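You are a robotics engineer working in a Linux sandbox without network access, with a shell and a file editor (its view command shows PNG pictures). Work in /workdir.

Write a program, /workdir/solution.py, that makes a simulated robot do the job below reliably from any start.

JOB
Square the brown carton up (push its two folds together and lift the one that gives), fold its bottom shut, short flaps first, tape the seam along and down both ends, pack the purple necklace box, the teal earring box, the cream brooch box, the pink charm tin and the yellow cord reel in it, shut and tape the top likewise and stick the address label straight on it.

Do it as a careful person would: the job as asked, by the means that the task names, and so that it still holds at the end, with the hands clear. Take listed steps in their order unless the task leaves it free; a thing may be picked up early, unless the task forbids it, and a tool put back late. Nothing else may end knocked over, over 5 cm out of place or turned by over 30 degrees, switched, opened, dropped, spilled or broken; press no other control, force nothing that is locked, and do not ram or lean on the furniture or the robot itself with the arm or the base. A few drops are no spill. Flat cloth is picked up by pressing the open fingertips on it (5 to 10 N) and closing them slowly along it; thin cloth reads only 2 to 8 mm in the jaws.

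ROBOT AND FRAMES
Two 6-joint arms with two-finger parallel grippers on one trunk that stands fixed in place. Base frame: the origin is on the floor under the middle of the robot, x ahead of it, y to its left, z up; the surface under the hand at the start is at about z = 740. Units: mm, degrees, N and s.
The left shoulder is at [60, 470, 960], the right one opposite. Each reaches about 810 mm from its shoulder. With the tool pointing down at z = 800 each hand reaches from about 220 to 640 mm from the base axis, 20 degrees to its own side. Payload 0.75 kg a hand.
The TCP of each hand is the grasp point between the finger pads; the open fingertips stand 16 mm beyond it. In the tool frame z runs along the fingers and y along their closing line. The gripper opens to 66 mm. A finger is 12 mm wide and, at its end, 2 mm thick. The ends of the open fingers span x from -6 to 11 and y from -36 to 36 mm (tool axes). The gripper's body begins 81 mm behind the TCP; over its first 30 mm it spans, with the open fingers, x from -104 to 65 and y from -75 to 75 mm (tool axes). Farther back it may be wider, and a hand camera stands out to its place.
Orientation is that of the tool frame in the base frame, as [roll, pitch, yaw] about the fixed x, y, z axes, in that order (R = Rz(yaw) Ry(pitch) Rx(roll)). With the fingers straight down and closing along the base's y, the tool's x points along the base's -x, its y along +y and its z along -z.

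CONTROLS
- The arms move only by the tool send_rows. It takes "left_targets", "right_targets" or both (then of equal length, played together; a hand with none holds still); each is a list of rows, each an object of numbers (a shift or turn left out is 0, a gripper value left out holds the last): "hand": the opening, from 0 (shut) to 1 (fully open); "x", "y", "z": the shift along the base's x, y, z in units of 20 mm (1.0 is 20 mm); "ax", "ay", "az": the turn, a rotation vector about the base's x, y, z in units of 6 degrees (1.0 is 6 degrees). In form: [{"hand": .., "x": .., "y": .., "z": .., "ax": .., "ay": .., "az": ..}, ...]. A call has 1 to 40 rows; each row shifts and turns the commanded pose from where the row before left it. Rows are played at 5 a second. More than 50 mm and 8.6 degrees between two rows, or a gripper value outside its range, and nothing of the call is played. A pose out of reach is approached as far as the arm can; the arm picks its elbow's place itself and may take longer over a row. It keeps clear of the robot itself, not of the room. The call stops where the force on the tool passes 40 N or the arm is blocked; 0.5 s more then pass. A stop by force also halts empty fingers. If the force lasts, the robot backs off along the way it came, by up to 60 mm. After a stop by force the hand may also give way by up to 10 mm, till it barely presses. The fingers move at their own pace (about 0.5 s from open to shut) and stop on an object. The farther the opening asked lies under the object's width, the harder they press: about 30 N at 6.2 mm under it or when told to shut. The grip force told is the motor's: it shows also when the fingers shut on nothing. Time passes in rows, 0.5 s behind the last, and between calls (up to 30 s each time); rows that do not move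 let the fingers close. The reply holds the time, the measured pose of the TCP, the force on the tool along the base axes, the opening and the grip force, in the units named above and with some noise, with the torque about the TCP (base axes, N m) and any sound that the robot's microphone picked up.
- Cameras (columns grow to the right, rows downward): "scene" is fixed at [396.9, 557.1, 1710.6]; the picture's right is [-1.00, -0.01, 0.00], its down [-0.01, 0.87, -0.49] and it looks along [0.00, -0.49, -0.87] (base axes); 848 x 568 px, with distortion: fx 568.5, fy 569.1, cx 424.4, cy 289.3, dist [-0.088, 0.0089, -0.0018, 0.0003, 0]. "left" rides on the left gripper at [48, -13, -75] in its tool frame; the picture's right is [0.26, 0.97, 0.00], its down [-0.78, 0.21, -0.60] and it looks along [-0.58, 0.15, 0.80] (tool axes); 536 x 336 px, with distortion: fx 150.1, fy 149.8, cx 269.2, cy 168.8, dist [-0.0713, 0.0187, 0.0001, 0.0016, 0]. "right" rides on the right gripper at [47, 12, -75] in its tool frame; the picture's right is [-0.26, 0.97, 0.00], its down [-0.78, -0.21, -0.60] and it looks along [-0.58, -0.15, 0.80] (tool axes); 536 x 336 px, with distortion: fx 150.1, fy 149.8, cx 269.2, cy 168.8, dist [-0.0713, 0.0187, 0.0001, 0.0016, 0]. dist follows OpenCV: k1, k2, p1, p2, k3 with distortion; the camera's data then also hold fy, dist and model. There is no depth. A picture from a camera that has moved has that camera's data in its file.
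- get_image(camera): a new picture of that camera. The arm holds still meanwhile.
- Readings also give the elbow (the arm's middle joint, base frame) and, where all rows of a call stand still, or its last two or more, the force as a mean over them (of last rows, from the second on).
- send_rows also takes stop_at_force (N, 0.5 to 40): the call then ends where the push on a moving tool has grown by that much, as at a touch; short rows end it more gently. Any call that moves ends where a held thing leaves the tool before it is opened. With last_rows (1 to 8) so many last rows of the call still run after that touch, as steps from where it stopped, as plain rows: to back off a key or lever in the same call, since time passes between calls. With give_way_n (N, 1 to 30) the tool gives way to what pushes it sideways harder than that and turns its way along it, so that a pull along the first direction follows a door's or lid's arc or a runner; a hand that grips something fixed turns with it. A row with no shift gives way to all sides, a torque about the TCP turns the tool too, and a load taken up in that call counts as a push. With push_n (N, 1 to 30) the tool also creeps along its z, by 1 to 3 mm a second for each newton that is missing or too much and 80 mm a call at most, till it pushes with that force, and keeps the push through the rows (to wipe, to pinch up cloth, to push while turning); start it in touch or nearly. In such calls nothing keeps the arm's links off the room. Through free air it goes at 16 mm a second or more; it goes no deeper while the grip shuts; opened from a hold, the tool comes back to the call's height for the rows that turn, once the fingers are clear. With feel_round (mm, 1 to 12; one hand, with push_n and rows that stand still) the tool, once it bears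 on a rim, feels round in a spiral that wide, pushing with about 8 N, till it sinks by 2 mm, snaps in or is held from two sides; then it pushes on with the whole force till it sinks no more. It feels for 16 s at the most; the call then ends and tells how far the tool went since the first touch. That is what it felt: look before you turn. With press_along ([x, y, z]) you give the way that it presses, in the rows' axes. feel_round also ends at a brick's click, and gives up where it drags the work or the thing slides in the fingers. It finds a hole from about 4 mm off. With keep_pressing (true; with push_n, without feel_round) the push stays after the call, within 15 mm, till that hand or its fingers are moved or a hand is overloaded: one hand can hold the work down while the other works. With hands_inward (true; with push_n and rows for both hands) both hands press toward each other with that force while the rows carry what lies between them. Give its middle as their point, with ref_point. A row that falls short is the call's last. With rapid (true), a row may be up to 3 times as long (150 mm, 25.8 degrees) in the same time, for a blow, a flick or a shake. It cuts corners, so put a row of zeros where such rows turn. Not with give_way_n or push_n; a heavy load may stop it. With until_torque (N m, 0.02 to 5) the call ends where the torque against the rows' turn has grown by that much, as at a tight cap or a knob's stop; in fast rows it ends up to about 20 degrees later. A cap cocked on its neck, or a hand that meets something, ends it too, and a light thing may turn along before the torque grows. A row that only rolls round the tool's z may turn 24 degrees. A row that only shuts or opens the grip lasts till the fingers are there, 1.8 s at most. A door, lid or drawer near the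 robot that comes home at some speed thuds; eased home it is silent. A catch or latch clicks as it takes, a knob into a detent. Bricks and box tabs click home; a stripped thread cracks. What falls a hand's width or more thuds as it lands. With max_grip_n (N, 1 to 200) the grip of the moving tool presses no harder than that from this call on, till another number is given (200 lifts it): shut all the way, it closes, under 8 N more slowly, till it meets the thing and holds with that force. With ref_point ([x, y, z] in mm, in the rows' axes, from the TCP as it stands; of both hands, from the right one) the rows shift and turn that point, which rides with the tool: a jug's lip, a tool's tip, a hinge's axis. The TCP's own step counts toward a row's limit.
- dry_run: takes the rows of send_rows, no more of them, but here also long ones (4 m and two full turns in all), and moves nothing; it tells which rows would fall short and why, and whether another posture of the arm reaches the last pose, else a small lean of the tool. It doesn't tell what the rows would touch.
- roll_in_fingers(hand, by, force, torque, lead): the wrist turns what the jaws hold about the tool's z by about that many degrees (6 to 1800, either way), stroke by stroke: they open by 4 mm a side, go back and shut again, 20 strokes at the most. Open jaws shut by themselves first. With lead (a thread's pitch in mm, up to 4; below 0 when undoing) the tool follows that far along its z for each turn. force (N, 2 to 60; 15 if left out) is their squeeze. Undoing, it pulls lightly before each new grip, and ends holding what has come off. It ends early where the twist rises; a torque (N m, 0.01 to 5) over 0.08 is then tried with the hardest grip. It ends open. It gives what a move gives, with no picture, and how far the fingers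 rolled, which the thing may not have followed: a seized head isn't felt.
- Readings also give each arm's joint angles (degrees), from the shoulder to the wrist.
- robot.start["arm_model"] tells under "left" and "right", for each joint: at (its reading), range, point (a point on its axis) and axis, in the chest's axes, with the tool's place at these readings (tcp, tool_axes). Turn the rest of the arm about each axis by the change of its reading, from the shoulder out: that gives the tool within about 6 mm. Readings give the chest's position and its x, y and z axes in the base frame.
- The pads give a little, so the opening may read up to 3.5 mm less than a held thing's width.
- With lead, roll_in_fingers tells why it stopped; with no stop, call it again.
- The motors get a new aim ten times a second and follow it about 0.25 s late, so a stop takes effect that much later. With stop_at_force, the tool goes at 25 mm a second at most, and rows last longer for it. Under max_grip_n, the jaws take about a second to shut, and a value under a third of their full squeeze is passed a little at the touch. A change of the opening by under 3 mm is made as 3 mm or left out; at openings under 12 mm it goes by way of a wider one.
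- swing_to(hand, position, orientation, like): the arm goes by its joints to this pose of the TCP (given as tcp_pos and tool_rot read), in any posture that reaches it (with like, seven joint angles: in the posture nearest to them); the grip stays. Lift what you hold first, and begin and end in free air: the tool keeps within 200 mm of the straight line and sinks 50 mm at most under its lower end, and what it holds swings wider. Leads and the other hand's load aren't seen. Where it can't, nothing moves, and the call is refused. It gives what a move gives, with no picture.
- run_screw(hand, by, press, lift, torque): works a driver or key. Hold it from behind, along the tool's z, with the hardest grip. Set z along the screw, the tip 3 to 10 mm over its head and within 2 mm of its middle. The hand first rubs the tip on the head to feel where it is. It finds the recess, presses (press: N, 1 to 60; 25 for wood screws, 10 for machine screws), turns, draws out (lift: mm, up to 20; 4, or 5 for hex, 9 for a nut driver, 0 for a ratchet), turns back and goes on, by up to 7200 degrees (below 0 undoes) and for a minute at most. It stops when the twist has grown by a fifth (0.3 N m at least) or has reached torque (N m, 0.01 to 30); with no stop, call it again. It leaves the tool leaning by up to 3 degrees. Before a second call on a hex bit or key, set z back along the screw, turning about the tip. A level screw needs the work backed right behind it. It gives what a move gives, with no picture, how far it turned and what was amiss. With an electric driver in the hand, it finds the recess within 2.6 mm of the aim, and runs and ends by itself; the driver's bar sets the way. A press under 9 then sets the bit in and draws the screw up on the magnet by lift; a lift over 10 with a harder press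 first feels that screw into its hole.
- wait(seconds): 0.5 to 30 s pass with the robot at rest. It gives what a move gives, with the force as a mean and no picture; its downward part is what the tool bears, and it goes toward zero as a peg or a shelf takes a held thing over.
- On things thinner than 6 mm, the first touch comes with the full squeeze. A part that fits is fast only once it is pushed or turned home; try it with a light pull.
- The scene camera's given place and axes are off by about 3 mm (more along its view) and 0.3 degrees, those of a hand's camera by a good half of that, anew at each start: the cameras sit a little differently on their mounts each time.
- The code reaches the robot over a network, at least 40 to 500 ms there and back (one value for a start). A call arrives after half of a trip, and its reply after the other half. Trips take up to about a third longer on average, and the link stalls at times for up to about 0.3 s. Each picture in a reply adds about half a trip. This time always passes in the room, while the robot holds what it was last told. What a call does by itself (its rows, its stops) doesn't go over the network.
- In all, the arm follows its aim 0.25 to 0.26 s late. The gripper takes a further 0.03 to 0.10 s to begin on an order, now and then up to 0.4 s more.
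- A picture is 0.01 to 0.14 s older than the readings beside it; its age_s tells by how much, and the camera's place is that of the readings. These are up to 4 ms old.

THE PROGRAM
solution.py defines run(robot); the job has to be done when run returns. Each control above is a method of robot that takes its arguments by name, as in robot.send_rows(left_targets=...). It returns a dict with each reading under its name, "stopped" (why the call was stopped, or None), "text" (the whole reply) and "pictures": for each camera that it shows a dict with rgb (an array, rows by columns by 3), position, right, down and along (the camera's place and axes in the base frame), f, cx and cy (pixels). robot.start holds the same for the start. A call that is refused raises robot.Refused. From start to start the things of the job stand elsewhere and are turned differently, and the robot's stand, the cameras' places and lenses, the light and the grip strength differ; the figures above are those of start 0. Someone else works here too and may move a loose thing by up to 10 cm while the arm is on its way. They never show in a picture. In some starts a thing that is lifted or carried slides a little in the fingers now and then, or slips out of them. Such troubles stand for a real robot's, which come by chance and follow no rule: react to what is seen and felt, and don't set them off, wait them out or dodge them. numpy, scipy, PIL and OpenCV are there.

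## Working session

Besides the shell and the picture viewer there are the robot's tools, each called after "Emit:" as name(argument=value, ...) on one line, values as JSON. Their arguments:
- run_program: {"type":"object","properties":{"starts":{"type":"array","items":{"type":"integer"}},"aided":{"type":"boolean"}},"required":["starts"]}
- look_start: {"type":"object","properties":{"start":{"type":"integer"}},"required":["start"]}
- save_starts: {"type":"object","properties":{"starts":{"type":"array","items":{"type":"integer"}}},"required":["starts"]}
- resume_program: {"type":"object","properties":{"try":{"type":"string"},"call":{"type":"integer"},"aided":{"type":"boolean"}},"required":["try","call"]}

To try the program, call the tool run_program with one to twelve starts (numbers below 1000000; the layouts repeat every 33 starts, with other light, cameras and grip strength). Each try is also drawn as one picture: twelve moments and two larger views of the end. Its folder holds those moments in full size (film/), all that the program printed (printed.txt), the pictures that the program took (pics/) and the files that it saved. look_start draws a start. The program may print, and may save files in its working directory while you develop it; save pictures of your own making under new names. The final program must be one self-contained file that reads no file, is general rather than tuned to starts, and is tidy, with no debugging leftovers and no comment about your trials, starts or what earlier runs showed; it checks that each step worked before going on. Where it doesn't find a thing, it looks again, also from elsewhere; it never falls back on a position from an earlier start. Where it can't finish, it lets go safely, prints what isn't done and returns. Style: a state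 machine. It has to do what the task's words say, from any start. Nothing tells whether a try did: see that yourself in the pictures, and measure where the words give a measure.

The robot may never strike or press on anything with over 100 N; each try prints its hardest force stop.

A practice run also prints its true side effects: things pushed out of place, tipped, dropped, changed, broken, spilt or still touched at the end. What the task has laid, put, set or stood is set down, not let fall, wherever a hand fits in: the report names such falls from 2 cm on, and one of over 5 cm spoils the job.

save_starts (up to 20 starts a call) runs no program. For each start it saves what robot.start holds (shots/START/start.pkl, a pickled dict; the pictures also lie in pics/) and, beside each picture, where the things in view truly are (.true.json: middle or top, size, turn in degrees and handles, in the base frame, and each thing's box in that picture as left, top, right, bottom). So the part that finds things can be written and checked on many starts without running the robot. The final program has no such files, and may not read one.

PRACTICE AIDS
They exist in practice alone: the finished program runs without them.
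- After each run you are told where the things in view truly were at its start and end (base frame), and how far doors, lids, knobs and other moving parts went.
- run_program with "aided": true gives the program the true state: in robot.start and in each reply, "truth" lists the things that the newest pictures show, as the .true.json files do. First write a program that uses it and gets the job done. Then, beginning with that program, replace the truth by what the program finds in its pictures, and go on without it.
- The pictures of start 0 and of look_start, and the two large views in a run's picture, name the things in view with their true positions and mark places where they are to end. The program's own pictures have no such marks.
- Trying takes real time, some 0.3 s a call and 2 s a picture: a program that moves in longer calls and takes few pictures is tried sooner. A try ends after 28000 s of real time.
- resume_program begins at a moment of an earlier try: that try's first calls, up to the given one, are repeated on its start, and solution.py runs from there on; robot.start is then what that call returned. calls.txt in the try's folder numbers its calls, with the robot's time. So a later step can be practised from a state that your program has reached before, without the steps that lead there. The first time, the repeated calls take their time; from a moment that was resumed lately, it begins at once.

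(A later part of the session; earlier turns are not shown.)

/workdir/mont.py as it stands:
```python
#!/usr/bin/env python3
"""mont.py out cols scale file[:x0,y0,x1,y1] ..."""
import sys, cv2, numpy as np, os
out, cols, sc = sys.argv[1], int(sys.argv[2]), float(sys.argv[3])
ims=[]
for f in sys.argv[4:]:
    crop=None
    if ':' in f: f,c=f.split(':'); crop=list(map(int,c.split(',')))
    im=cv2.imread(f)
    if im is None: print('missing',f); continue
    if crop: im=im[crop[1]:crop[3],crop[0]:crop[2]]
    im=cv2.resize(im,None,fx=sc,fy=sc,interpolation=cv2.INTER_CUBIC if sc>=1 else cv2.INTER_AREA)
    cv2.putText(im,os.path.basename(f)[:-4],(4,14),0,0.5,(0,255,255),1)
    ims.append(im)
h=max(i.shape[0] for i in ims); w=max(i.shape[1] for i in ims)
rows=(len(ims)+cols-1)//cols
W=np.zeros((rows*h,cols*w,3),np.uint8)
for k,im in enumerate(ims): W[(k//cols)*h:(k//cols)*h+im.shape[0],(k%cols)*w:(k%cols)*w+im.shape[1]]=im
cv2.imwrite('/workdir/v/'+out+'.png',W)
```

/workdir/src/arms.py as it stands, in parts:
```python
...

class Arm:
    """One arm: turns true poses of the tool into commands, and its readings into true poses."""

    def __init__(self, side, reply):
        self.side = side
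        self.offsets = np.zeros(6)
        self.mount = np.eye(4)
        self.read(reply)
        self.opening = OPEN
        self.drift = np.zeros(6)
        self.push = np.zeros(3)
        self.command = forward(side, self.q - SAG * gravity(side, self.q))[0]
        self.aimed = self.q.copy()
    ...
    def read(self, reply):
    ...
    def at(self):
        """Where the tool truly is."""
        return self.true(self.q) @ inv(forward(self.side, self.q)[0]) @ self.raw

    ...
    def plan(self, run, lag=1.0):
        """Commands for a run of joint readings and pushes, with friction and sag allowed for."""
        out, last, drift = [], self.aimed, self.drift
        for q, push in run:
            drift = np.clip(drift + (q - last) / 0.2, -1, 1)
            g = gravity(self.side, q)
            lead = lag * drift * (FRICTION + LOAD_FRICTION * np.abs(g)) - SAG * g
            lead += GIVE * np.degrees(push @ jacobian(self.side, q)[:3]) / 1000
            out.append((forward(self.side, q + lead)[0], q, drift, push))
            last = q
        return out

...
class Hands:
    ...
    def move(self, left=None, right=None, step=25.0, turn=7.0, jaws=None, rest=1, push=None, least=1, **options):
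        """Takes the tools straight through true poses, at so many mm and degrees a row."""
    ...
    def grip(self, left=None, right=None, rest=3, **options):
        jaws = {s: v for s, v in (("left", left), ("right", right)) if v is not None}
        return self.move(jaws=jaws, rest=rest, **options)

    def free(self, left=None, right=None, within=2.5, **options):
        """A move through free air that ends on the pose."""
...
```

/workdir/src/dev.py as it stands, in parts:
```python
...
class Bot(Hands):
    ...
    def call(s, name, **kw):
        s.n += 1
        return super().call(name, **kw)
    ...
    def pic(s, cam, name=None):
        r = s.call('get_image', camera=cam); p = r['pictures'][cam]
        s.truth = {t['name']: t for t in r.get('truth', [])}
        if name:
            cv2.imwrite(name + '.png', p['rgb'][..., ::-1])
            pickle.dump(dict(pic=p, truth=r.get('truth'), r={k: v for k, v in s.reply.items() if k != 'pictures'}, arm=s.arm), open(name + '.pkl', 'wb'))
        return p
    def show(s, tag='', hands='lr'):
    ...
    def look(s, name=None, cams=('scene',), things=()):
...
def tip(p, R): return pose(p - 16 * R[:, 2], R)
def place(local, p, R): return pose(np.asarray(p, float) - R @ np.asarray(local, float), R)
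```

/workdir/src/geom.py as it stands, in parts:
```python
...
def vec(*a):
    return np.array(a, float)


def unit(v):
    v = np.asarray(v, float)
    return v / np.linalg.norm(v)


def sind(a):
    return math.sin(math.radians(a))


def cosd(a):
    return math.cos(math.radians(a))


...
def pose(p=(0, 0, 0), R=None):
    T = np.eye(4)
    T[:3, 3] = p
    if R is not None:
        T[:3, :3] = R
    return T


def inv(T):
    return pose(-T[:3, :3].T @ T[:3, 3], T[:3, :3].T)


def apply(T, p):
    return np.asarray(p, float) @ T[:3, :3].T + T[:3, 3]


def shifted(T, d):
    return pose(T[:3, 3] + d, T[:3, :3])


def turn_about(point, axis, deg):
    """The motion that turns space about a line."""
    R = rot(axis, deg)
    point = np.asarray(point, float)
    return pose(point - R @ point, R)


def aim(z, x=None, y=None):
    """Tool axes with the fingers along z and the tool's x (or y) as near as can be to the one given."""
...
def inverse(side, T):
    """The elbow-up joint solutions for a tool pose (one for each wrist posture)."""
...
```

Emit:
run_program(starts=[0], aided=true)

```text
start 0: the program ran to its end; ended at 18 s after 13 calls; force stops 0; side effects: none; picture: runs/022_start0/film.png
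truly, at the start (base frame, mm): brown carton middle [484.0, 89.0, 742.0], turned -87.0 degrees; purple necklace box middle [355.0, 327.0, 765.0], turned 92.0 degrees; teal earring box middle [459.0, 288.0, 767.0], turned 92.0 degrees; cream brooch box middle [451.0, 381.0, 766.0], turned 92.0 degrees; pink charm tin middle [558.0, 296.0, 768.0], turned 95.0 degrees; yellow cord reel middle [551.0, 390.0, 769.0], turned 95.0 degrees; address label middle [405.0, -452.0, 815.0], turned -93.0 degrees; brown carton back bottom flap middle [402.0, -65.0, 751.0], turned to 0.0 degrees (shut 90.0, open 0.0); brown carton back wall middle [491.0, -61.0, 751.0], turned to 178.0 degrees (shut 90.0, open 0.0); brown carton front bottom flap middle [396.0, 85.0, 742.0], turned to 0.0 degrees (shut 90.0, open 0.0); brown carton left bottom flap middle [398.0, 120.0, 748.0], turned to 0.0 degrees (shut 90.0, open 0.0); brown carton back top flap middle [580.0, -57.0, 751.0], turned to 0.0 degrees (shut 90.0, open 0.0); brown carton left wall middle [483.0, 124.0, 748.0], turned to 2.0 degrees (shut 90.0, open 0.0); red tape gun middle [450.0, -293.0, 769.0], turned -3.0 degrees; grey project board middle [460.0, 336.0, 745.0], turned 95.0 degrees; brown carton front top flap middle [573.0, 92.0, 742.0], turned to 0.0 degrees (shut 90.0, open 0.0)
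truly, at the end (base frame, mm): brown carton middle [484.0, 89.0, 742.0], turned -87.0 degrees; purple necklace box middle [355.0, 327.0, 765.0], turned 92.0 degrees; teal earring box middle [459.0, 288.0, 767.0], turned 92.0 degrees; cream brooch box middle [451.0, 381.0, 766.0], turned 92.0 degrees; pink charm tin middle [558.0, 296.0, 768.0], turned 95.0 degrees; yellow cord reel middle [551.0, 390.0, 769.0], turned 95.0 degrees; address label middle [405.0, -452.0, 815.0], turned -93.0 degrees; red tape gun middle [450.0, -293.0, 769.0], turned -3.0 degrees; label feeder middle [431.0, -453.0, 777.0], turned -93.0 degrees; brown carton right bottom flap middle [408.0, -100.0, 744.0], turned to -0.0 degrees (shut 90.0, open 0.0); brown carton back bottom flap middle [402.0, -65.0, 751.0], turned to 0.0 degrees (shut 90.0, open 0.0); brown carton back wall middle [491.0, -61.0, 751.0], turned to 178.0 degrees (shut 90.0, open 0.0); brown carton left bottom flap middle [398.0, 120.0, 748.0], turned to 0.0 degrees (shut 90.0, open 0.0); brown carton back top flap middle [580.0, -57.0, 751.0], turned to 0.0 degrees (shut 90.0, open 0.0); grey project board middle [460.0, 336.0, 745.0], turned 95.0 degrees; brown carton front bottom flap middle [396.0, 85.0, 742.0], turned to 0.0 degrees (shut 90.0, open 0.0)
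truly, parts that move: brown carton back bottom flap turns from 90 (shut) to 0 (open) degrees: 0 at the start, 0 to 0 on the way, 0 at the end; brown carton back wall turns from 90 (shut) to 0 (open) degrees: 178 at the start, 178 to 178 on the way, 178 at the end; brown carton front bottom flap turns from 90 (shut) to 0 (open) degrees: 0 at the start, 0 to 0 on the way, 0 at the end; brown carton left bottom flap turns from 90 (shut) to 0 (open) degrees: 0 at the start, 0 to 0 on the way, 0 at the end; brown carton back top flap turns from 90 (shut) to 0 (open) degrees: 0 at the start, 0 to 0 on the way, 0 at the end; brown carton left wall turns from 90 (shut) to 0 (open) degrees: 2 at the start, 2 to 2 on the way, 2 at the end; brown carton front top flap turns from 90 (shut) to 0 (open) degrees: 0 at the start, 0 to 0 on the way, 0 at the end; brown carton right wall turns from 90 (shut) to 0 (open) degrees: 2 at the start, 2 to 2 on the way, 2 at the end
[1] 0 | R p=550,-319,837 e=0,-1,-3 r=-0,0,0 F=-20,-6,0 j=66
[3] 1 | R p=445,-312,829 e=-1,1,-4 r=-0,0,-0 F=15,6,-4 j=66
[5] 2 | R p=551,-346,831 e=1,1,-1 r=-0,-0,0 F=-17,-2,1 j=66
[7] 3 | R p=522,-273,823 e=0,0,-2 r=0,0,-0 F=-16,-9,2 j=66
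```

```bash
cd /workdir && python3 mont.py m 2 1.9 $(for n in g0 g1 g2 g3 g4; do echo runs/022_start0/${n}.png:40,0,496,260; done) runs/022_start0/g6.png:250,30,706,290
```

```text
(no output)
```

View /workdir/v/m.png

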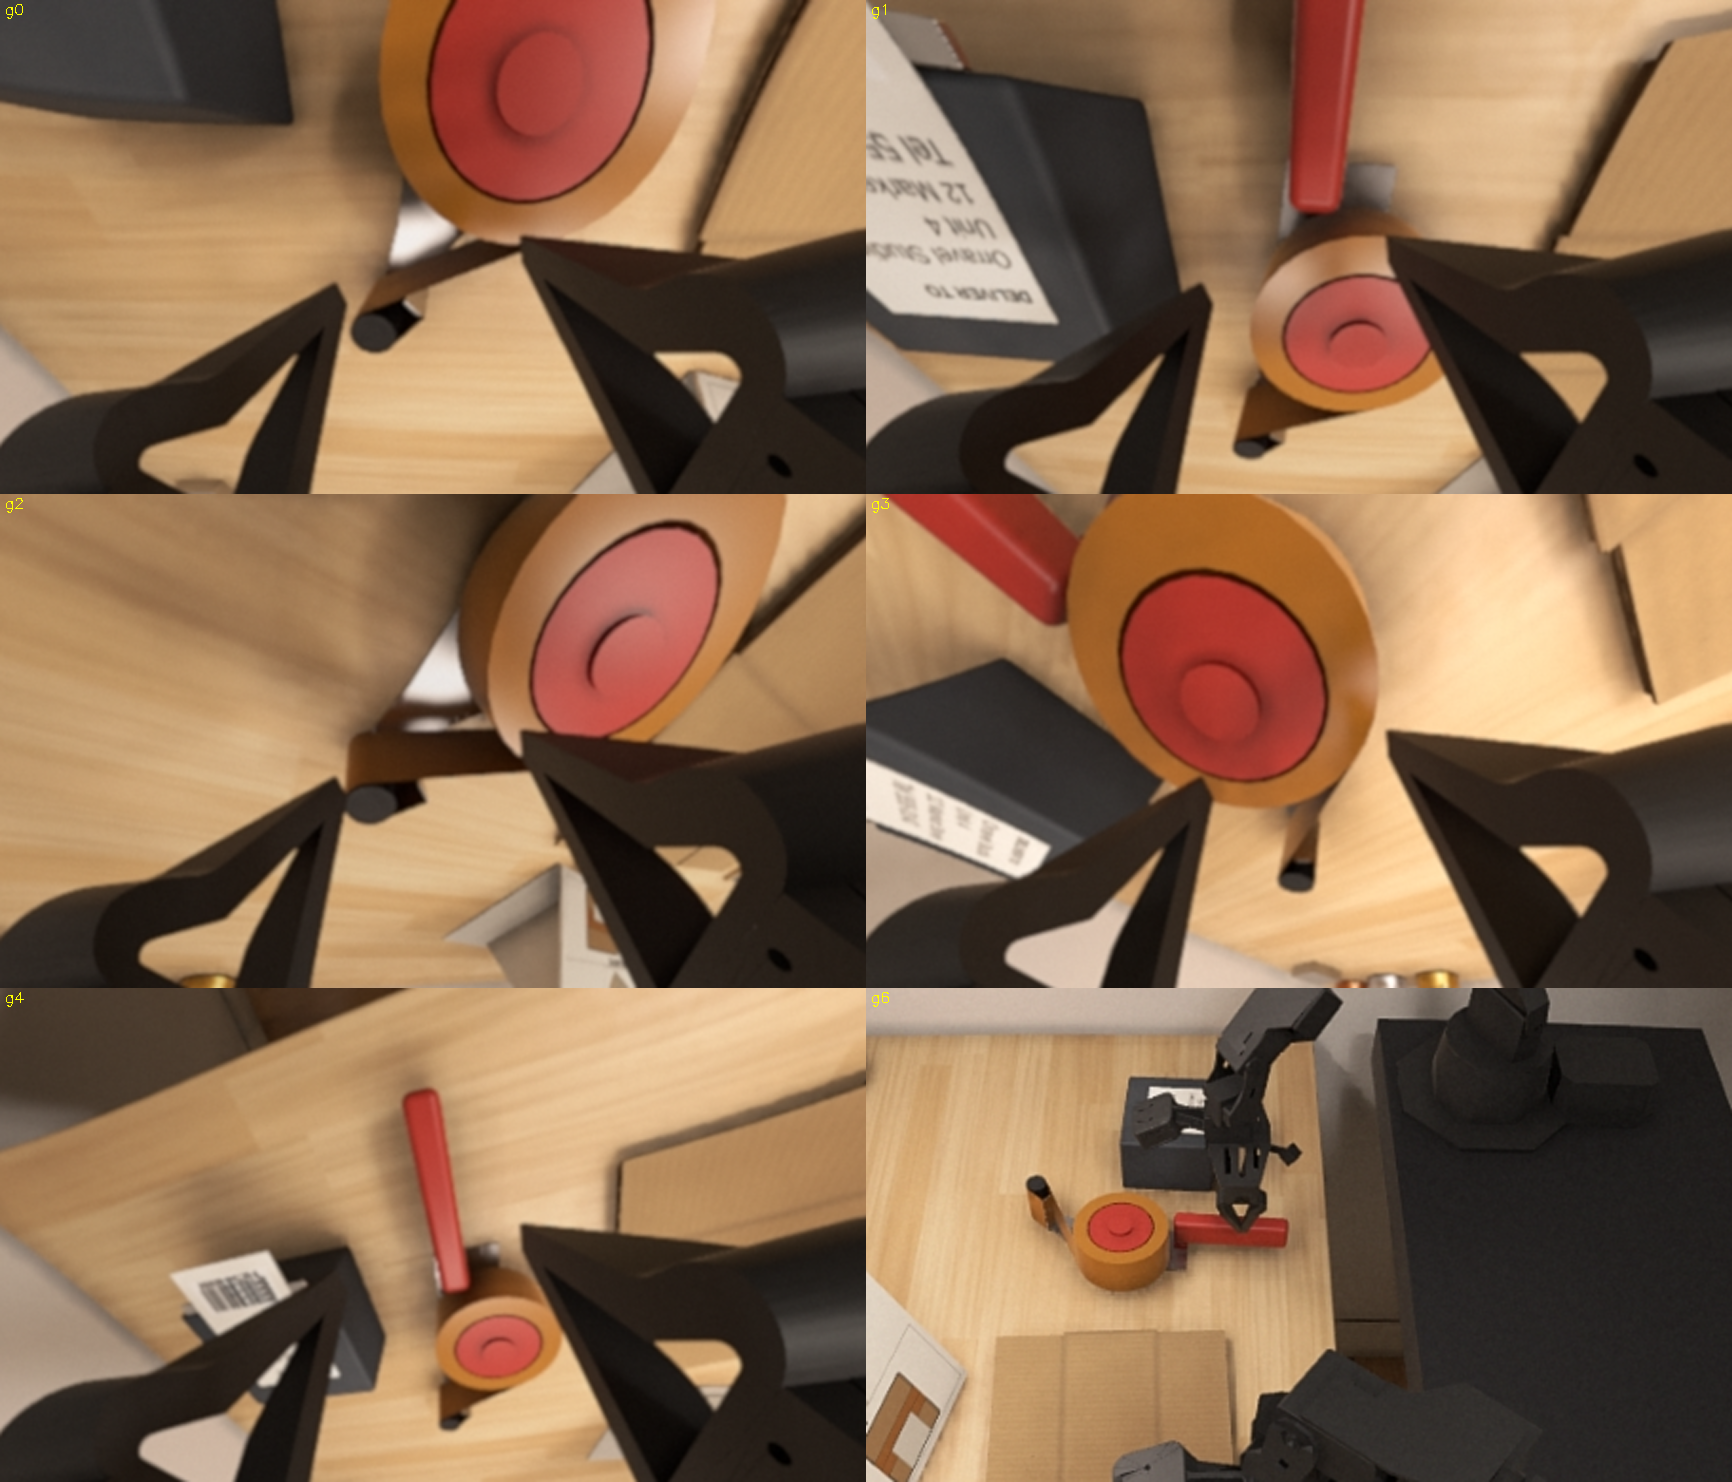

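```bash
cd /workdir && cat >> src/dev.py <<'EOF'
ROLLER = vec(141.5, -50, 0)
def gun_pose(p, n, t, a):
    R = np.column_stack([cosd(a) * n - sind(a) * t, sind(a) * n + cosd(a) * t, np.cross(n, t)])
    return place(ROLLER, p, R)
def gun_truth(b):
    t = b.truth.get('red tape gun')
    return t and {k: v for k, v in t.items() if k not in ('name', 'size', 'box')}
EOF
cat > solution.py <<'EOF'
import sys; sys.path.insert(0,'/workdir/src')
from dev import *
def run(robot):
    b=Bot(robot)
    G=pose([450,-293,769],rot(Z,-3))
    grasp=pose([-46,-17,0],aim(-Z,x=-X))
    b.mem['grasp']=grasp
    b.move(right=shifted(G@grasp,Z*70),jaws=dict(right=55))
    b.free(right=G@grasp,step=12); b.show('','r')
    b.grip(right=0,rest=5); b.show('','r'); print(b.R.squeeze); b.pic('right','h0'); b.pic('scene','s0'); print(gun_truth(b))
    b.move(right=shifted(G@grasp,Z*20),step=5); b.show('','r'); b.pic('scene','s1'); print(gun_truth(b))
    b.move(right=shifted(G@grasp,Z*150),step=15); b.show('','r'); b.pic('right','h2'); b.pic('scene','s2'); print(gun_truth(b), apply(b.R.at@inv(grasp),[[0,0,0],[-94,-17,0]]))
    b.call('wait',seconds=5); b.pic('scene','s2'); print(gun_truth(b)); print(b.reply['text'][:700])
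    for a in (120,150,180):
        for y in (-150,0,120):
            T=gun_pose(vec(470,y,850),Z,Y,a)@grasp
            print(a,y,inverse('right',T))
EOF
```

```text
(no output)
```

Emit:
run_program(starts=[0], aided=true)

```text
start 0: the program ran to its end; ended at 23 s after 13 calls; force stops 0; side effects: order gun is still touched; picture: runs/023_start0/film.png
truly, at the start (base frame, mm): brown carton middle [484.0, 89.0, 742.0], turned -87.0 degrees; purple necklace box middle [355.0, 327.0, 765.0], turned 92.0 degrees; teal earring box middle [459.0, 288.0, 767.0], turned 92.0 degrees; cream brooch box middle [451.0, 381.0, 766.0], turned 92.0 degrees; pink charm tin middle [558.0, 296.0, 768.0], turned 95.0 degrees; yellow cord reel middle [551.0, 390.0, 769.0], turned 95.0 degrees; address label middle [405.0, -452.0, 815.0], turned -93.0 degrees; brown carton back bottom flap middle [402.0, -65.0, 751.0], turned to 0.0 degrees (shut 90.0, open 0.0); brown carton back wall middle [491.0, -61.0, 751.0], turned to 178.0 degrees (shut 90.0, open 0.0); brown carton front bottom flap middle [396.0, 85.0, 742.0], turned to 0.0 degrees (shut 90.0, open 0.0); brown carton left bottom flap middle [398.0, 120.0, 748.0], turned to 0.0 degrees (shut 90.0, open 0.0); brown carton back top flap middle [580.0, -57.0, 751.0], turned to 0.0 degrees (shut 90.0, open 0.0); brown carton left wall middle [483.0, 124.0, 748.0], turned to 2.0 degrees (shut 90.0, open 0.0); red tape gun middle [450.0, -293.0, 769.0], turned -3.0 degrees; grey project board middle [460.0, 336.0, 745.0], turned 95.0 degrees; brown carton front top flap middle [573.0, 92.0, 742.0], turned to 0.0 degrees (shut 90.0, open 0.0)
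truly, at the end (base frame, mm): brown carton middle [484.0, 89.0, 742.0], turned -87.0 degrees; purple necklace box middle [355.0, 327.0, 765.0], turned 92.0 degrees; teal earring box middle [459.0, 288.0, 767.0], turned 92.0 degrees; cream brooch box middle [451.0, 381.0, 766.0], turned 92.0 degrees; pink charm tin middle [558.0, 296.0, 768.0], turned 95.0 degrees; yellow cord reel middle [551.0, 390.0, 769.0], turned 95.0 degrees; address label middle [405.0, -452.0, 815.0], turned -93.0 degrees; red tape gun middle [449.0, -296.0, 911.0], turned -3.0 degrees; label feeder middle [431.0, -453.0, 777.0], turned -93.0 degrees; brown carton right bottom flap middle [408.0, -100.0, 744.0], turned to -0.0 degrees (shut 90.0, open 0.0); brown carton right wall middle [493.0, -96.0, 744.0], turned to 2.0 degrees (shut 90.0, open 0.0); brown carton back bottom flap middle [402.0, -65.0, 751.0], turned to 0.0 degrees (shut 90.0, open 0.0); brown carton back wall middle [491.0, -61.0, 751.0], turned to 178.0 degrees (shut 90.0, open 0.0); brown carton left bottom flap middle [398.0, 120.0, 748.0], turned to 0.0 degrees (shut 90.0, open 0.0); grey project board middle [460.0, 336.0, 745.0], turned 95.0 degrees; brown carton back top flap middle [580.0, -57.0, 751.0], turned to 0.0 degrees (shut 90.0, open 0.0)
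truly, parts that move: brown carton back bottom flap turns from 90 (shut) to 0 (open) degrees: 0 at the start, 0 to 0 on the way, 0 at the end; brown carton back wall turns from 90 (shut) to 0 (open) degrees: 178 at the start, 178 to 178 on the way, 178 at the end; brown carton front bottom flap turns from 90 (shut) to 0 (open) degrees: 0 at the start, 0 to 0 on the way, 0 at the end; brown carton left bottom flap turns from 90 (shut) to 0 (open) degrees: 0 at the start, 0 to 0 on the way, 0 at the end; brown carton back top flap turns from 90 (shut) to 0 (open) degrees: 0 at the start, 0 to 0 on the way, 0 at the end; brown carton left wall turns from 90 (shut) to 0 (open) degrees: 2 at the start, 2 to 2 on the way, 2 at the end; brown carton front top flap turns from 90 (shut) to 0 (open) degrees: 0 at the start, 0 to 0 on the way, 0 at the end; brown carton right bottom flap turns from 90 (shut) to 0 (open) degrees: -0 at the start, -0 to -0 on the way, -0 at the end
[3]  | R p=404,-307,769 e=0,1,-0 r=0,0,-0 F=11,7,-8 j=55
[4]  | R p=404,-307,769 e=1,1,0 r=0,-0,-0 F=7,4,-4 j=22
29.9
{'centre': [450.0, -294.0, 769.0], 'yaw': -3.0, 'tilt': 0, 'foot_top_z': [740.0, 798.0], 'handles': [[356.0, -307.0, 769.0]]}
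[7]  | R p=399,-309,784 e=-4,-2,-5 r=0,1,-0 F=4,2,-15 j=22
{'centre': [446.0, -297.0, 781.0], 'yaw': -3.0, 'tilt': 2, 'foot_top_z': [746.0, 817.0], 'handles': [[352.0, -309.0, 785.0]]}
[9]  | R p=403,-307,914 e=-1,0,-5 r=-0,1,-0 F=2,2,-13 j=22
{'centre': [449.0, -296.0, 911.0], 'yaw': -3.0, 'tilt': 3, 'foot_top_z': [874.0, 949.0], 'handles': [[355.0, -308.0, 917.0]]} [[ 449.6 -293.1  913.8]
 [ 354.7 -304.5  914.9]]
{'centre': [449.0, -296.0, 911.0], 'yaw': -3.0, 'tilt': 3, 'foot_top_z': [874.0, 949.0], 'handles': [[355.0, -308.0, 917.0]]}
t: 22.1
left_tcp_pos: [332.8, 253.6, 1054.0]
left_tool_rot: [179.5, -0.5, 179.9]
left_force: [2.3, -0.9, 0.9]
left_mean force: [2.13, -0.68, 1.3]
left_torque: [0.03, 0.17, -0.01]
left_finger_gap: 66.0
left_gripper_force: 0.0
left_joint angles: [38.4, -1.7, 0.0, 93.2, -0.1, 89.3, 38.3]
left_elbow: [100.0, 437.9, 1261.9]
right_tcp_pos: [404.4, -313.5, 913.7]
right_tool_rot: [-176.6, -1.2, -179.3]
right_force: [1.9, 0.8, -14.0]
right_mean force: [1.75, 0.9, -13.77]
right_torque: [0.06, 0.0, 0.01]
right_finger_gap: 21.8
right_gripper_force: 30.1
right_joint angles: [25.8, 11.2, 0.0, 104.5, -2.7, 66.9, 26.1]
right_elbow: [164.8, -419.0, 1242.9]
chest position: [0.2, 0.1, 960.0]
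chest axes: [[1.0,
120 -150 [array([  65.7,   45.2,   76.3, -103.2,   69.5, -116.1]), array([ 65.7,  45.2,  76.3,  76.8, -69.5,  63.9])]
120 0 []
120 120 []
150 -150 [array([  61.4,   27.4,   97.1, -107.2,   66.8,  -82. ]), array([ 61.4,  27.4,  97.1,  72.8, -66.8,  98. ])]
150 0 [array([  68.6,   54.9,   45.6,  -94.1,   69. , -108.8]), array([ 68.6,  54.9,  45.6,  85.9, -69. ,  71.2])]
150 120 []
180 -150 [array([  53.8,   14.1,  117.5, -115.9,   63.8,  -42.3]), array([ 53.8,  14.1, 117.5,  64.1, -63.8, 137.7])]
180 0 [array([  64.3,   34.1,   83.1, -102.4,   67.3,  -60.3]), array([ 64.3,  34.1,  83.1,  77.6, -67.3, 119.7])]
180 120 [array([ 69.3,  63.5,  27. , -90.2,  69.3, -89.5]), array([ 69.3,  63.5,  27. ,  89.8, -69.3,  90.5])]
```

```bash
cd /workdir
python3 - <<'EOF'
s=open('/workdir/src/arms.py').read()
s=s.replace("""class Arm:
    \"\"\"One arm: turns true poses of the tool into commands, and its readings into true poses.\"\"\"
""","""class Arm:
    \"\"\"One arm: turns true poses of the tool into commands, and its readings into true poses.\"\"\"

    weight = 0.0
""")
s=s.replace("np.degrees(push @ jacobian","np.degrees((push + self.weight * Z) @ jacobian")
open('/workdir/src/arms.py','w').write(s)
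EOF
cat > solution.py <<'EOF'
import sys; sys.path.insert(0,'/workdir/src')
from dev import *
def run(robot):
    b=Bot(robot); grasp=b.mem['grasp']; b.R.weight=4
    P=lambda x,z,a: gun_pose(vec(x,-60,z),Z,-X,a)@grasp
    b.move(right=shifted(b.R.goal,Z*120))
    b.move(right=P(560,830,150),step=30); b.show('','r'); print(b.R.q)
    Rl=aim(-Z*cosd(30)-Y*sind(30),x=Y)
    b.move(left=tip(vec(480,110,800),Rl),jaws=dict(left=0)); b.move(left=tip(vec(480,110,749),Rl),step=6,push=dict(left=-Z*12)); b.show('','l')
    b.look('t0',('scene','left')); print(gun_truth(b), apply(b.R.at@inv(grasp),[0,0,0]))
    b.move(right=P(560,775,150),step=10); b.show('','r')
    b.move(right=P(560,764,150),step=4); b.show('','r')
    b.move(push=dict(right=-Z*6),least=3); b.show('','r'); b.look('t1',('scene','left'));print(gun_truth(b), apply(b.R.at@inv(grasp),[0,0,0]))
    for x in (540,500,440):
        b.move(right=P(x,764,150),step=6); b.show(x); b.look('t%d'%x,('scene','left'));print(gun_truth(b), apply(b.R.at@inv(grasp),[0,0,0]))
    print(list(b.truth))
EOF
```

```text
(no output)
```

Emit:
resume_program(try="runs/023_start0", call=9, aided=true)

```text
start 0: the program ran to its end; ended at 46 s after 20 calls; force stops 0; side effects: order carton left is still touched; order gun is still touched; picture: runs/024_start0/film.png
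truly, at the start (base frame, mm): brown carton middle [484.0, 89.0, 742.0], turned -87.0 degrees; purple necklace box middle [355.0, 327.0, 765.0], turned 92.0 degrees; teal earring box middle [459.0, 288.0, 767.0], turned 92.0 degrees; cream brooch box middle [451.0, 381.0, 766.0], turned 92.0 degrees; pink charm tin middle [558.0, 296.0, 768.0], turned 95.0 degrees; yellow cord reel middle [551.0, 390.0, 769.0], turned 95.0 degrees; address label middle [405.0, -452.0, 815.0], turned -93.0 degrees; brown carton back bottom flap middle [402.0, -65.0, 751.0], turned to 0.0 degrees (shut 90.0, open 0.0); brown carton back wall middle [491.0, -61.0, 751.0], turned to 178.0 degrees (shut 90.0, open 0.0); brown carton front bottom flap middle [396.0, 85.0, 742.0], turned to 0.0 degrees (shut 90.0, open 0.0); brown carton left bottom flap middle [398.0, 120.0, 748.0], turned to 0.0 degrees (shut 90.0, open 0.0); brown carton back top flap middle [580.0, -57.0, 751.0], turned to 0.0 degrees (shut 90.0, open 0.0); brown carton left wall middle [483.0, 124.0, 748.0], turned to 2.0 degrees (shut 90.0, open 0.0); red tape gun middle [450.0, -293.0, 769.0], turned -3.0 degrees; grey project board middle [460.0, 336.0, 745.0], turned 95.0 degrees; brown carton front top flap middle [573.0, 92.0, 742.0], turned to 0.0 degrees (shut 90.0, open 0.0)
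truly, at the end (base frame, mm): brown carton middle [488.0, 85.0, 742.0], turned -88.0 degrees; purple necklace box middle [355.0, 327.0, 765.0], turned 92.0 degrees; brown carton inside top [444.0, 83.0, 818.0], turned -88.0 degrees; teal earring box middle [459.0, 288.0, 767.0], turned 92.0 degrees; cream brooch box middle [451.0, 381.0, 766.0], turned 92.0 degrees; pink charm tin middle [558.0, 296.0, 768.0], turned 95.0 degrees; yellow cord reel middle [551.0, 390.0, 769.0], turned 95.0 degrees; address label middle [405.0, -452.0, 815.0], turned -93.0 degrees; brown carton left wall middle [487.0, 120.0, 748.0], turned to 2.0 degrees (shut 90.0, open 0.0); red tape gun middle [411.0, -55.0, 912.0], turned 10.0 degrees; brown carton left bottom flap middle [402.0, 117.0, 748.0], turned to 0.0 degrees (shut 90.0, open 0.0); brown carton left top flap middle [572.0, 124.0, 748.0], turned to 0.0 degrees (shut 90.0, open 0.0); brown carton front bottom flap middle [399.0, 82.0, 742.0], turned to 0.0 degrees (shut 90.0, open 0.0); brown carton front top flap middle [577.0, 89.0, 742.0], turned to 0.0 degrees (shut 90.0, open 0.0); brown carton back wall middle [494.0, -64.0, 751.0], turned to 178.0 degrees (shut 90.0, open 0.0); brown carton back bottom flap middle [406.0, -68.0, 751.0], turned to 0.0 degrees (shut 90.0, open 0.0)
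truly, parts that move: brown carton back bottom flap turns from 90 (shut) to 0 (open) degrees: 0 at the start, 0 to 0 on the way, 0 at the end; brown carton back wall turns from 90 (shut) to 0 (open) degrees: 178 at the start, 178 to 178 on the way, 178 at the end; brown carton front bottom flap turns from 90 (shut) to 0 (open) degrees: 0 at the start, 0 to 0 on the way, 0 at the end; brown carton left bottom flap turns from 90 (shut) to 0 (open) degrees: 0 at the start, 0 to 0 on the way, 0 at the end; brown carton back top flap turns from 90 (shut) to 0 (open) degrees: 0 at the start, 0 to 0 on the way, 0 at the end; brown carton left wall turns from 90 (shut) to 0 (open) degrees: 2 at the start, 2 to 2 on the way, 2 at the end; brown carton front top flap turns from 90 (shut) to 0 (open) degrees: 0 at the start, 0 to 0 on the way, 0 at the end; brown carton left top flap turns from 90 (shut) to 0 (open) degrees: 0 at the start, 0 to 0 on the way, 0 at the end
[11]  | R p=494,-59,1005 e=-1,1,-3 r=-1,2,-0 F=-14,-8,-1 j=22
[ 27.1  37.8  84.1 101.   69.7  25.1]
[13]  | L p=482,118,769 e=2,0,6 r=-0,-0,0 F=-17,11,24 j=0
    t0 body [487  86 742] yaw -88.0 tilt 0 lw=2
{'centre': [527.0, -55.0, 971.0], 'yaw': 10.0, 'tilt': 94, 'foot_top_z': [805.0, 1137.0], 'handles': [[468.0, -63.0, 1045.0]]} [531.2 -59.1 973.3]
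[16]  | R p=494,-59,950 e=-0,1,-3 r=-1,2,-1 F=-3,-2,1 j=22
[17]  | R p=493,-59,947 e=-2,1,4 r=0,1,-0 F=-13,-6,5 j=22
[18]  | R p=494,-59,947 e=-1,1,4 r=0,0,-0 F=-12,-7,7 j=22
    t1 body [488  85 742] yaw -88.0 tilt 0 lw=2
{'centre': [528.0, -54.0, 913.0], 'yaw': 11.0, 'tilt': 95, 'foot_top_z': [747.0, 1079.0], 'handles': [[466.0, -63.0, 985.0]]} [531.3 -58.3 915.2]
[21] 540 | L p=483,118,769 e=3,-0,6 r=-0,-0,0 F=-11,8,23 j=0 | R p=474,-60,946 e=-1,0,3 r=0,-1,-0 F=14,6,-8 j=22
    t540 body [488  85 742] yaw -88.0 tilt 0 lw=2
{'centre': [509.0, -55.0, 913.0], 'yaw': 11.0, 'tilt': 95, 'foot_top_z': [747.0, 1078.0], 'handles': [[446.0, -64.0, 984.0]]} [512.2 -59.5 914.5]
[24] 500 | L p=483,118,769 e=3,-0,6 r=-0,-0,0 F=-11,8,22 j=0 | R p=436,-60,945 e=1,-0,2 r=0,-1,-0 F=12,6,-6 j=22
    t500 body [488  85 742] yaw -88.0 tilt 0 lw=2
{'centre': [470.0, -56.0, 912.0], 'yaw': 10.0, 'tilt': 95, 'foot_top_z': [747.0, 1078.0], 'handles': [[408.0, -65.0, 983.0]]} [474.2 -60.3 914.5]
[27] 440 | L p=483,118,769 e=3,-0,6 r=-0,-0,0 F=-11,8,22 j=0 | R p=376,-60,945 e=1,0,3 r=0,-1,-1 F=10,7,-7 j=22
    t440 body [488  85 742] yaw -88.0 tilt 0 lw=2
{'centre': [411.0, -55.0, 912.0], 'yaw': 10.0, 'tilt': 95, 'foot_top_z': [747.0, 1078.0], 'handles': [[348.0, -64.0, 983.0]]} [414.4 -59.8 914.6]
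['brown carton', 'purple necklace box', 'brown carton inside', 'teal earring box', 'cream brooch box', 'pink charm tin', 'yellow cord reel', 'address label', 'brown carton left wall', 'red tape gun', 'brown carton left bottom flap', 'brown carton left top flap', 'brown carton front bottom flap', 'brown carton front top flap', 'brown carton back wall', 'brown carton back bottom flap']
```

```bash
cd /workdir && python3 mont.py m 3 1.6 $(for n in t1 t500 t440; do echo runs/024_start0/${n}_s.png:250,120,600,400; done) $(for n in t1 t500 t440; do echo runs/024_start0/${n}_l.png:90,50,440,330; done)
```

```text
(no output)
```

View /workdir/v/m.png

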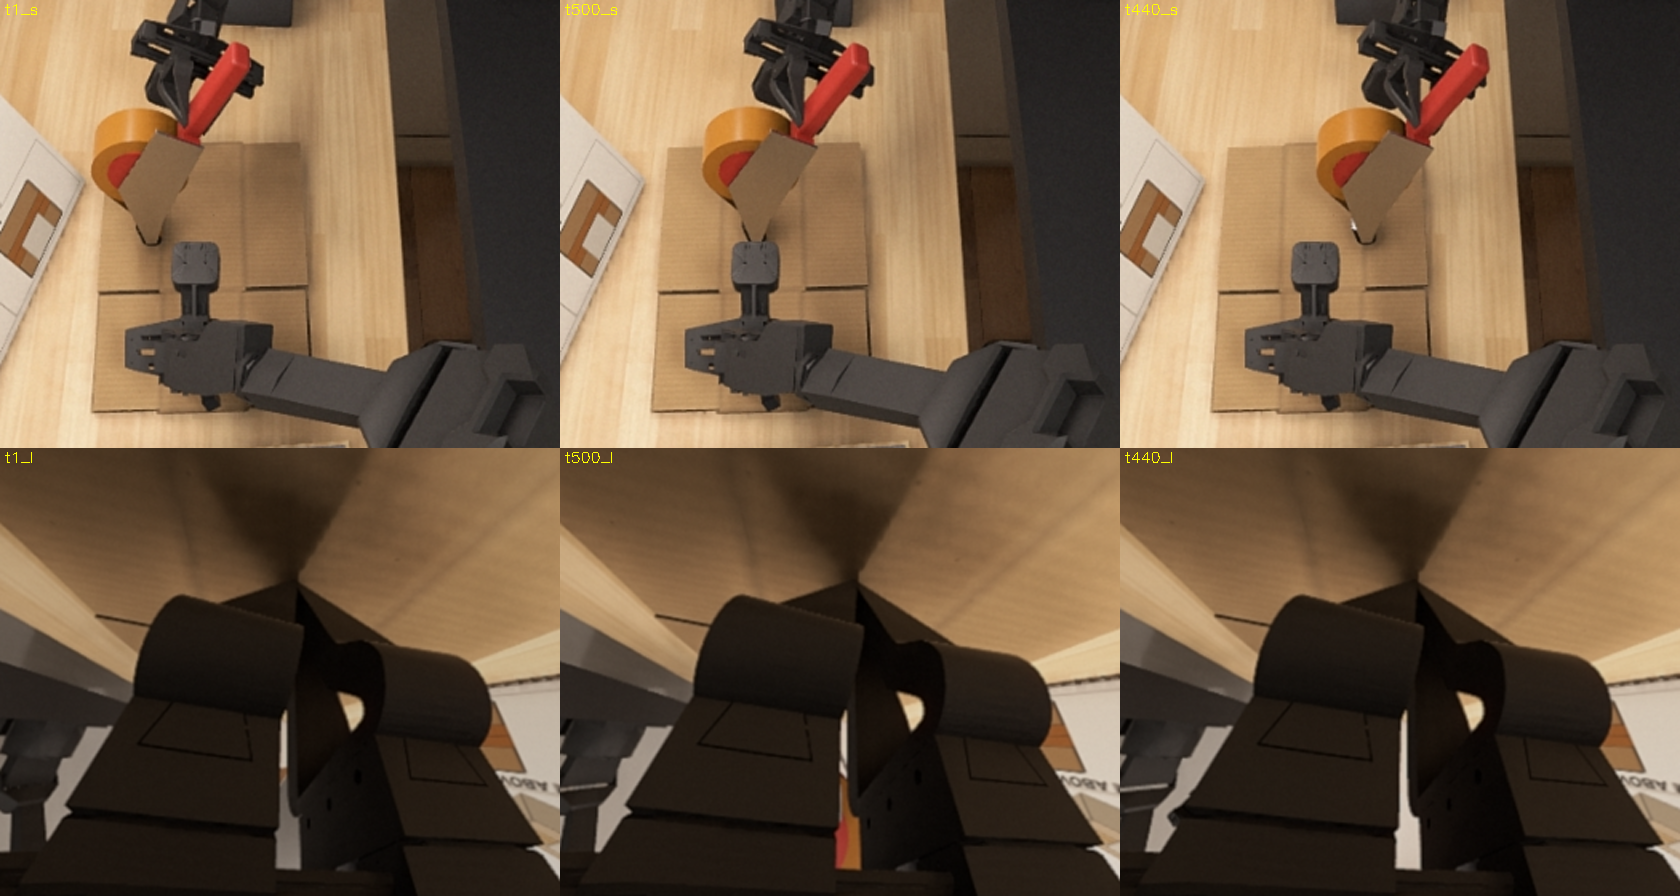

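```bash
cd /workdir && cat >> src/dev.py <<'EOF'
CAMS = dict(left=([48, -13, -75], [[0.26, 0.97, 0], [-0.78, 0.21, -0.6], [-0.58, 0.15, 0.8]]), right=([47, 12, -75], [[-0.26, 0.97, 0], [-0.78, -0.21, -0.6], [-0.58, -0.15, 0.8]]))
def camat(h, p, target, up=-X, low=20):
    """tool pose with the camera at p, the target `low` degrees above the picture's middle"""
    u, _, vt = np.linalg.svd(np.column_stack(CAMS[h][1])); C = u @ vt @ rot(X, low)
    a = unit(target - p); d = unit(-up + a * (up @ a)); W = np.column_stack([np.cross(d, a), d, a])
    return place(CAMS[h][0], p, W @ C.T)
EOF
cat > solution.py <<'EOF'
import sys; sys.path.insert(0,'/workdir/src')
from dev import *
def run(robot):
    b=Bot(robot); grasp=b.mem['grasp']; b.R.weight=4
    N=vec(420,80,900)
    G=place(ROLLER,N,rot(Z,90))
    b.move(right=G@grasp); b.show('','r')
    g=lambda *p: apply(G,p)
    views=[(g(150,-40,95),g(140,-40,28),Y),(g(215,-50,50),g(140,-45,0),vec(0,.3,-1)),(g(190,20,50),g(135,-35,0),vec(-1,1,-1)),(g(195,-100,60),g(140,-45,0),vec(0,.5,-1))]
    for k,(p,t,up) in enumerate(views):
        T=camat('left',p,t,up,low=25)
        print(apply(inv(G),apply(T,[[0,33,16],[0,-33,16]])))
        try: b.move(left=[shifted(b.L.goal,Z*60),shifted(T,Z*60),T],step=30); b.show(k,'l'); b.pic('left','g%d'%k)
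        except Trouble as e: print(e)
EOF
```

```text
(no output)
```

Emit:
resume_program(try="runs/023_start0", call=9, aided=true)

```text
start 0: the program ran to its end; ended at 29 s after 9 calls; force stops 0; side effects: order gun is still touched; picture: runs/025_start0/film.png
truly, at the start (base frame, mm): brown carton middle [484.0, 89.0, 742.0], turned -87.0 degrees; purple necklace box middle [355.0, 327.0, 765.0], turned 92.0 degrees; teal earring box middle [459.0, 288.0, 767.0], turned 92.0 degrees; cream brooch box middle [451.0, 381.0, 766.0], turned 92.0 degrees; pink charm tin middle [558.0, 296.0, 768.0], turned 95.0 degrees; yellow cord reel middle [551.0, 390.0, 769.0], turned 95.0 degrees; address label middle [405.0, -452.0, 815.0], turned -93.0 degrees; brown carton back bottom flap middle [402.0, -65.0, 751.0], turned to 0.0 degrees (shut 90.0, open 0.0); brown carton back wall middle [491.0, -61.0, 751.0], turned to 178.0 degrees (shut 90.0, open 0.0); brown carton front bottom flap middle [396.0, 85.0, 742.0], turned to 0.0 degrees (shut 90.0, open 0.0); brown carton left bottom flap middle [398.0, 120.0, 748.0], turned to 0.0 degrees (shut 90.0, open 0.0); brown carton back top flap middle [580.0, -57.0, 751.0], turned to 0.0 degrees (shut 90.0, open 0.0); brown carton left wall middle [483.0, 124.0, 748.0], turned to 2.0 degrees (shut 90.0, open 0.0); red tape gun middle [450.0, -293.0, 769.0], turned -3.0 degrees; grey project board middle [460.0, 336.0, 745.0], turned 95.0 degrees; brown carton front top flap middle [573.0, 92.0, 742.0], turned to 0.0 degrees (shut 90.0, open 0.0)
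truly, at the end (base frame, mm): brown carton middle [484.0, 89.0, 742.0], turned -87.0 degrees; purple necklace box middle [355.0, 327.0, 765.0], turned 92.0 degrees; brown carton inside top [440.0, 87.0, 818.0], turned -87.0 degrees; teal earring box middle [459.0, 288.0, 767.0], turned 92.0 degrees; cream brooch box middle [451.0, 381.0, 766.0], turned 92.0 degrees; pink charm tin middle [558.0, 296.0, 768.0], turned 95.0 degrees; yellow cord reel middle [551.0, 390.0, 769.0], turned 95.0 degrees; address label middle [405.0, -452.0, 815.0], turned -93.0 degrees; red tape gun middle [367.0, -58.0, 899.0], turned 90.0 degrees; brown carton back bottom flap middle [402.0, -65.0, 751.0], turned to 0.0 degrees (shut 90.0, open 0.0); brown carton back wall middle [491.0, -61.0, 751.0], turned to 178.0 degrees (shut 90.0, open 0.0); brown carton front bottom flap middle [396.0, 85.0, 742.0], turned to 0.0 degrees (shut 90.0, open 0.0); brown carton back top flap middle [580.0, -57.0, 751.0], turned to 0.0 degrees (shut 90.0, open 0.0); brown carton left bottom flap middle [398.0, 120.0, 748.0], turned to 0.0 degrees (shut 90.0, open 0.0); brown carton left wall middle [483.0, 124.0, 748.0], turned to 2.0 degrees (shut 90.0, open 0.0); brown carton left top flap middle [568.0, 127.0, 748.0], turned to 0.0 degrees (shut 90.0, open 0.0)
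truly, parts that move: brown carton back bottom flap turns from 90 (shut) to 0 (open) degrees: 0 at the start, 0 to 0 on the way, 0 at the end; brown carton back wall turns from 90 (shut) to 0 (open) degrees: 178 at the start, 178 to 178 on the way, 178 at the end; brown carton front bottom flap turns from 90 (shut) to 0 (open) degrees: 0 at the start, 0 to 0 on the way, 0 at the end; brown carton left bottom flap turns from 90 (shut) to 0 (open) degrees: 0 at the start, 0 to 0 on the way, 0 at the end; brown carton back top flap turns from 90 (shut) to 0 (open) degrees: 0 at the start, 0 to 0 on the way, 0 at the end; brown carton left wall turns from 90 (shut) to 0 (open) degrees: 2 at the start, 2 to 2 on the way, 2 at the end; brown carton front top flap turns from 90 (shut) to 0 (open) degrees: 0 at the start, 0 to 0 on the way, 0 at the end; brown carton right bottom flap turns from 90 (shut) to 0 (open) degrees: -0 at the start, -0 to -0 on the way, -0 at the end
[10]  | R p=387,-107,900 e=0,0,0 r=-0,-0,-0 F=-12,-15,-5 j=22
[[ 97.  -72.3   0.9]
 [114.   -8.5   1.7]]
[11] 0 | L p=405,57,984 e=-5,14,67 r=0,-0,7 F=-9,13,-3 j=66
    ['left hand out of reach, approached as far as the arm can: row 18 (row 18: the arm would meet the other arm; short by 16.0 mm and 7.0 degrees)']
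[[108.1 -76.   25.7]
 [123.6 -12.8  14.7]]
[13] 1 | L p=406,56,1004 e=-10,-9,73 r=49,1,9 F=-4,4,1 j=66
    ['left hand out of reach, approached as far as the arm can: row 2 (row 2: the arm is stretched; short by 24.0 mm and 0.0 degrees)']
[[138.1 -77.6  27.9]
 [101.4 -24.1  15.7]]
[15] 2 | L p=405,57,1003 e=-8,-9,70 r=46,23,-37 F=-4,7,-1 j=66
    ['left hand out of reach, approached as far as the arm can: row 1 (row 1: the arm is stretched; short by 26.0 mm and 1.0 degrees)']
[[ 96.9 -63.   18.7]
 [142.9 -16.1  25. ]]
[17] 3 | L p=405,58,1007 e=-13,-7,73 r=39,-24,31 F=-2,4,0 j=66
    ['left hand out of reach, approached as far as the arm can: row 1 (row 1: the arm is stretched; short by 26.0 mm and 1.0 degrees)']
```

```bash
cd /workdir && python3 mont.py m 2 2.0 $(for n in g0 g1 g2 g3; do echo runs/025_start0/${n}.png:60,0,476,260; done)
```

```text
(no output)
```

View /workdir/v/m.png

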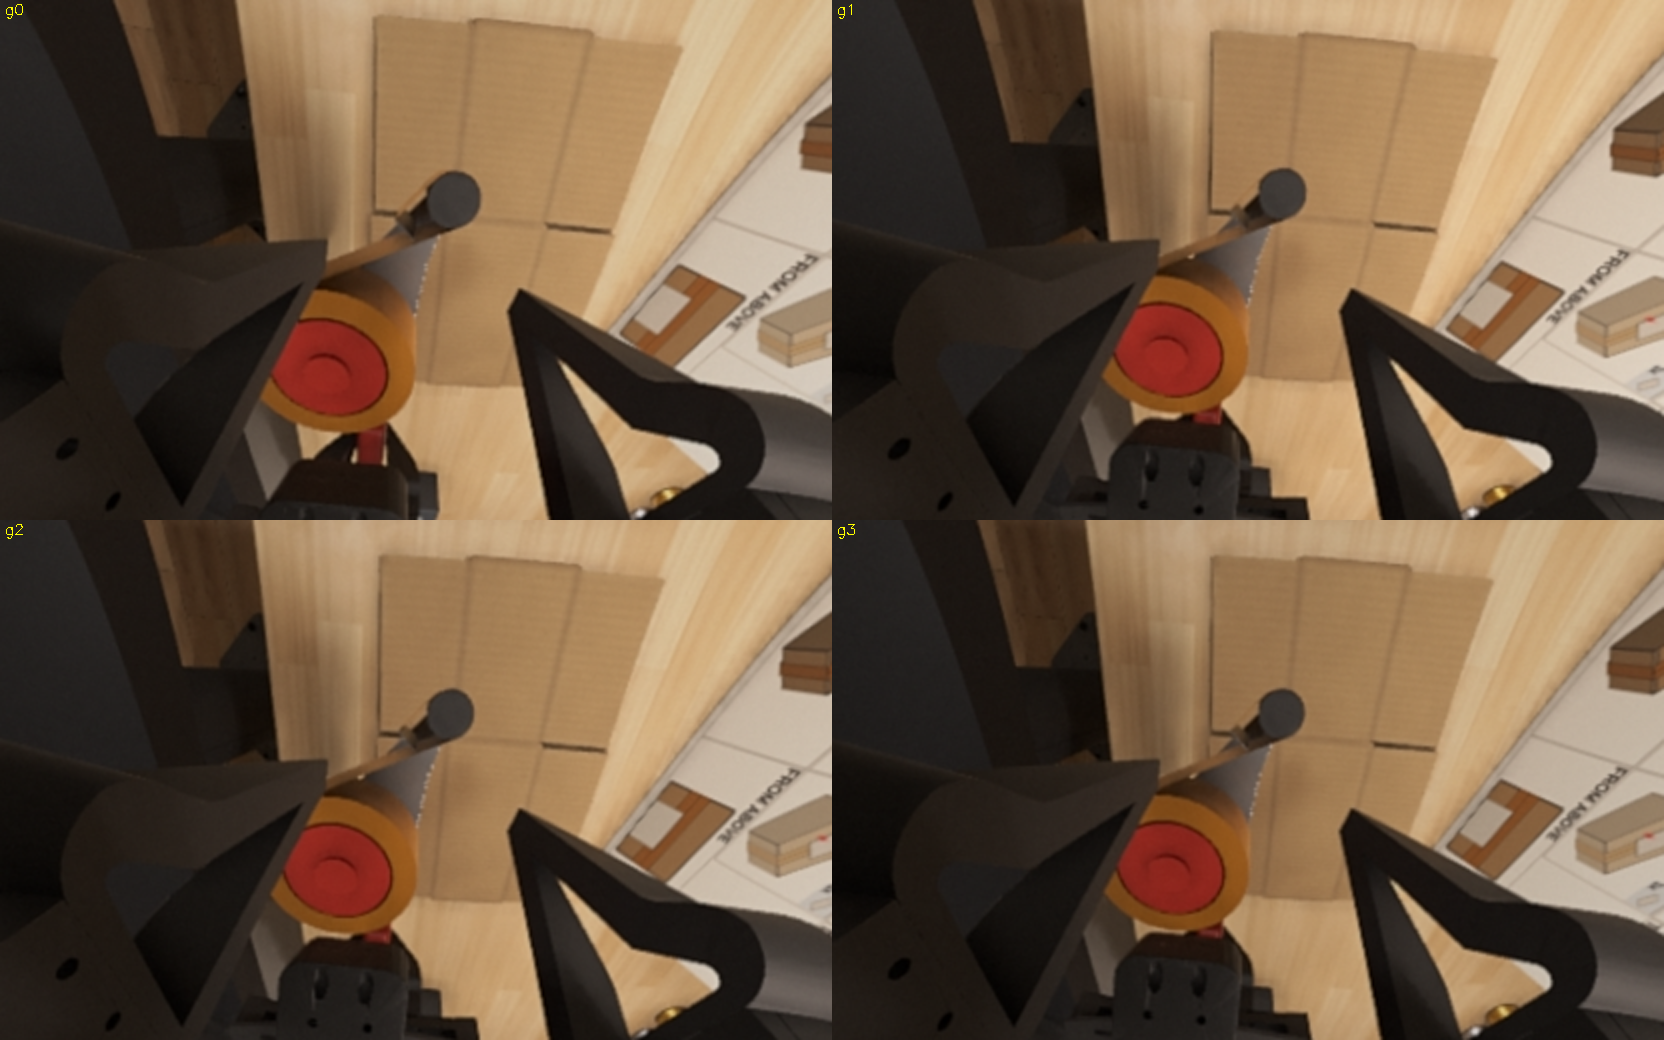

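```bash
cd /workdir && cat > solution.py <<'EOF'
import sys; sys.path.insert(0,'/workdir/src')
from dev import *
def run(robot):
    b=Bot(robot); grasp=b.mem['grasp']; b.R.weight=4
    grasp=turn_about(grasp[:3,3],Y,-4.5)@grasp; b.mem['grasp']=grasp
    P=lambda x,z,a: gun_pose(vec(x,-60,z),Z,-X,a)@grasp
    b.move(right=shifted(b.R.goal,Z*120))
    b.move(right=P(560,830,165),step=30); b.show('','r')
    Rl=aim(-Z*cosd(30)-Y*sind(30),x=Y)
    b.move(left=tip(vec(470,170,800),Rl),jaws=dict(left=0)); b.move(left=tip(vec(470,170,749),Rl),step=6,push=dict(left=-Z*8)); b.show('','l')
    b.move(right=P(560,775,165),step=10);
    b.move(right=P(560,764,165),step=4); 
    b.move(push=dict(right=-Z*10),least=3,rest=5); b.show('','r'); b.look('t1');print(gun_truth(b), apply(b.R.at@inv(grasp),[0,0,0]))
    for x in (540,480):
        b.move(right=P(x,764,165),step=5); b.show(x); b.look('t%d'%x);print(gun_truth(b), apply(b.R.at@inv(grasp),[0,0,0]))
    b.move(right=P(440,800,165),step=5,push=dict(right=Z*0)); b.show(x); b.look('t2')
EOF
```

```text
(no output)
```

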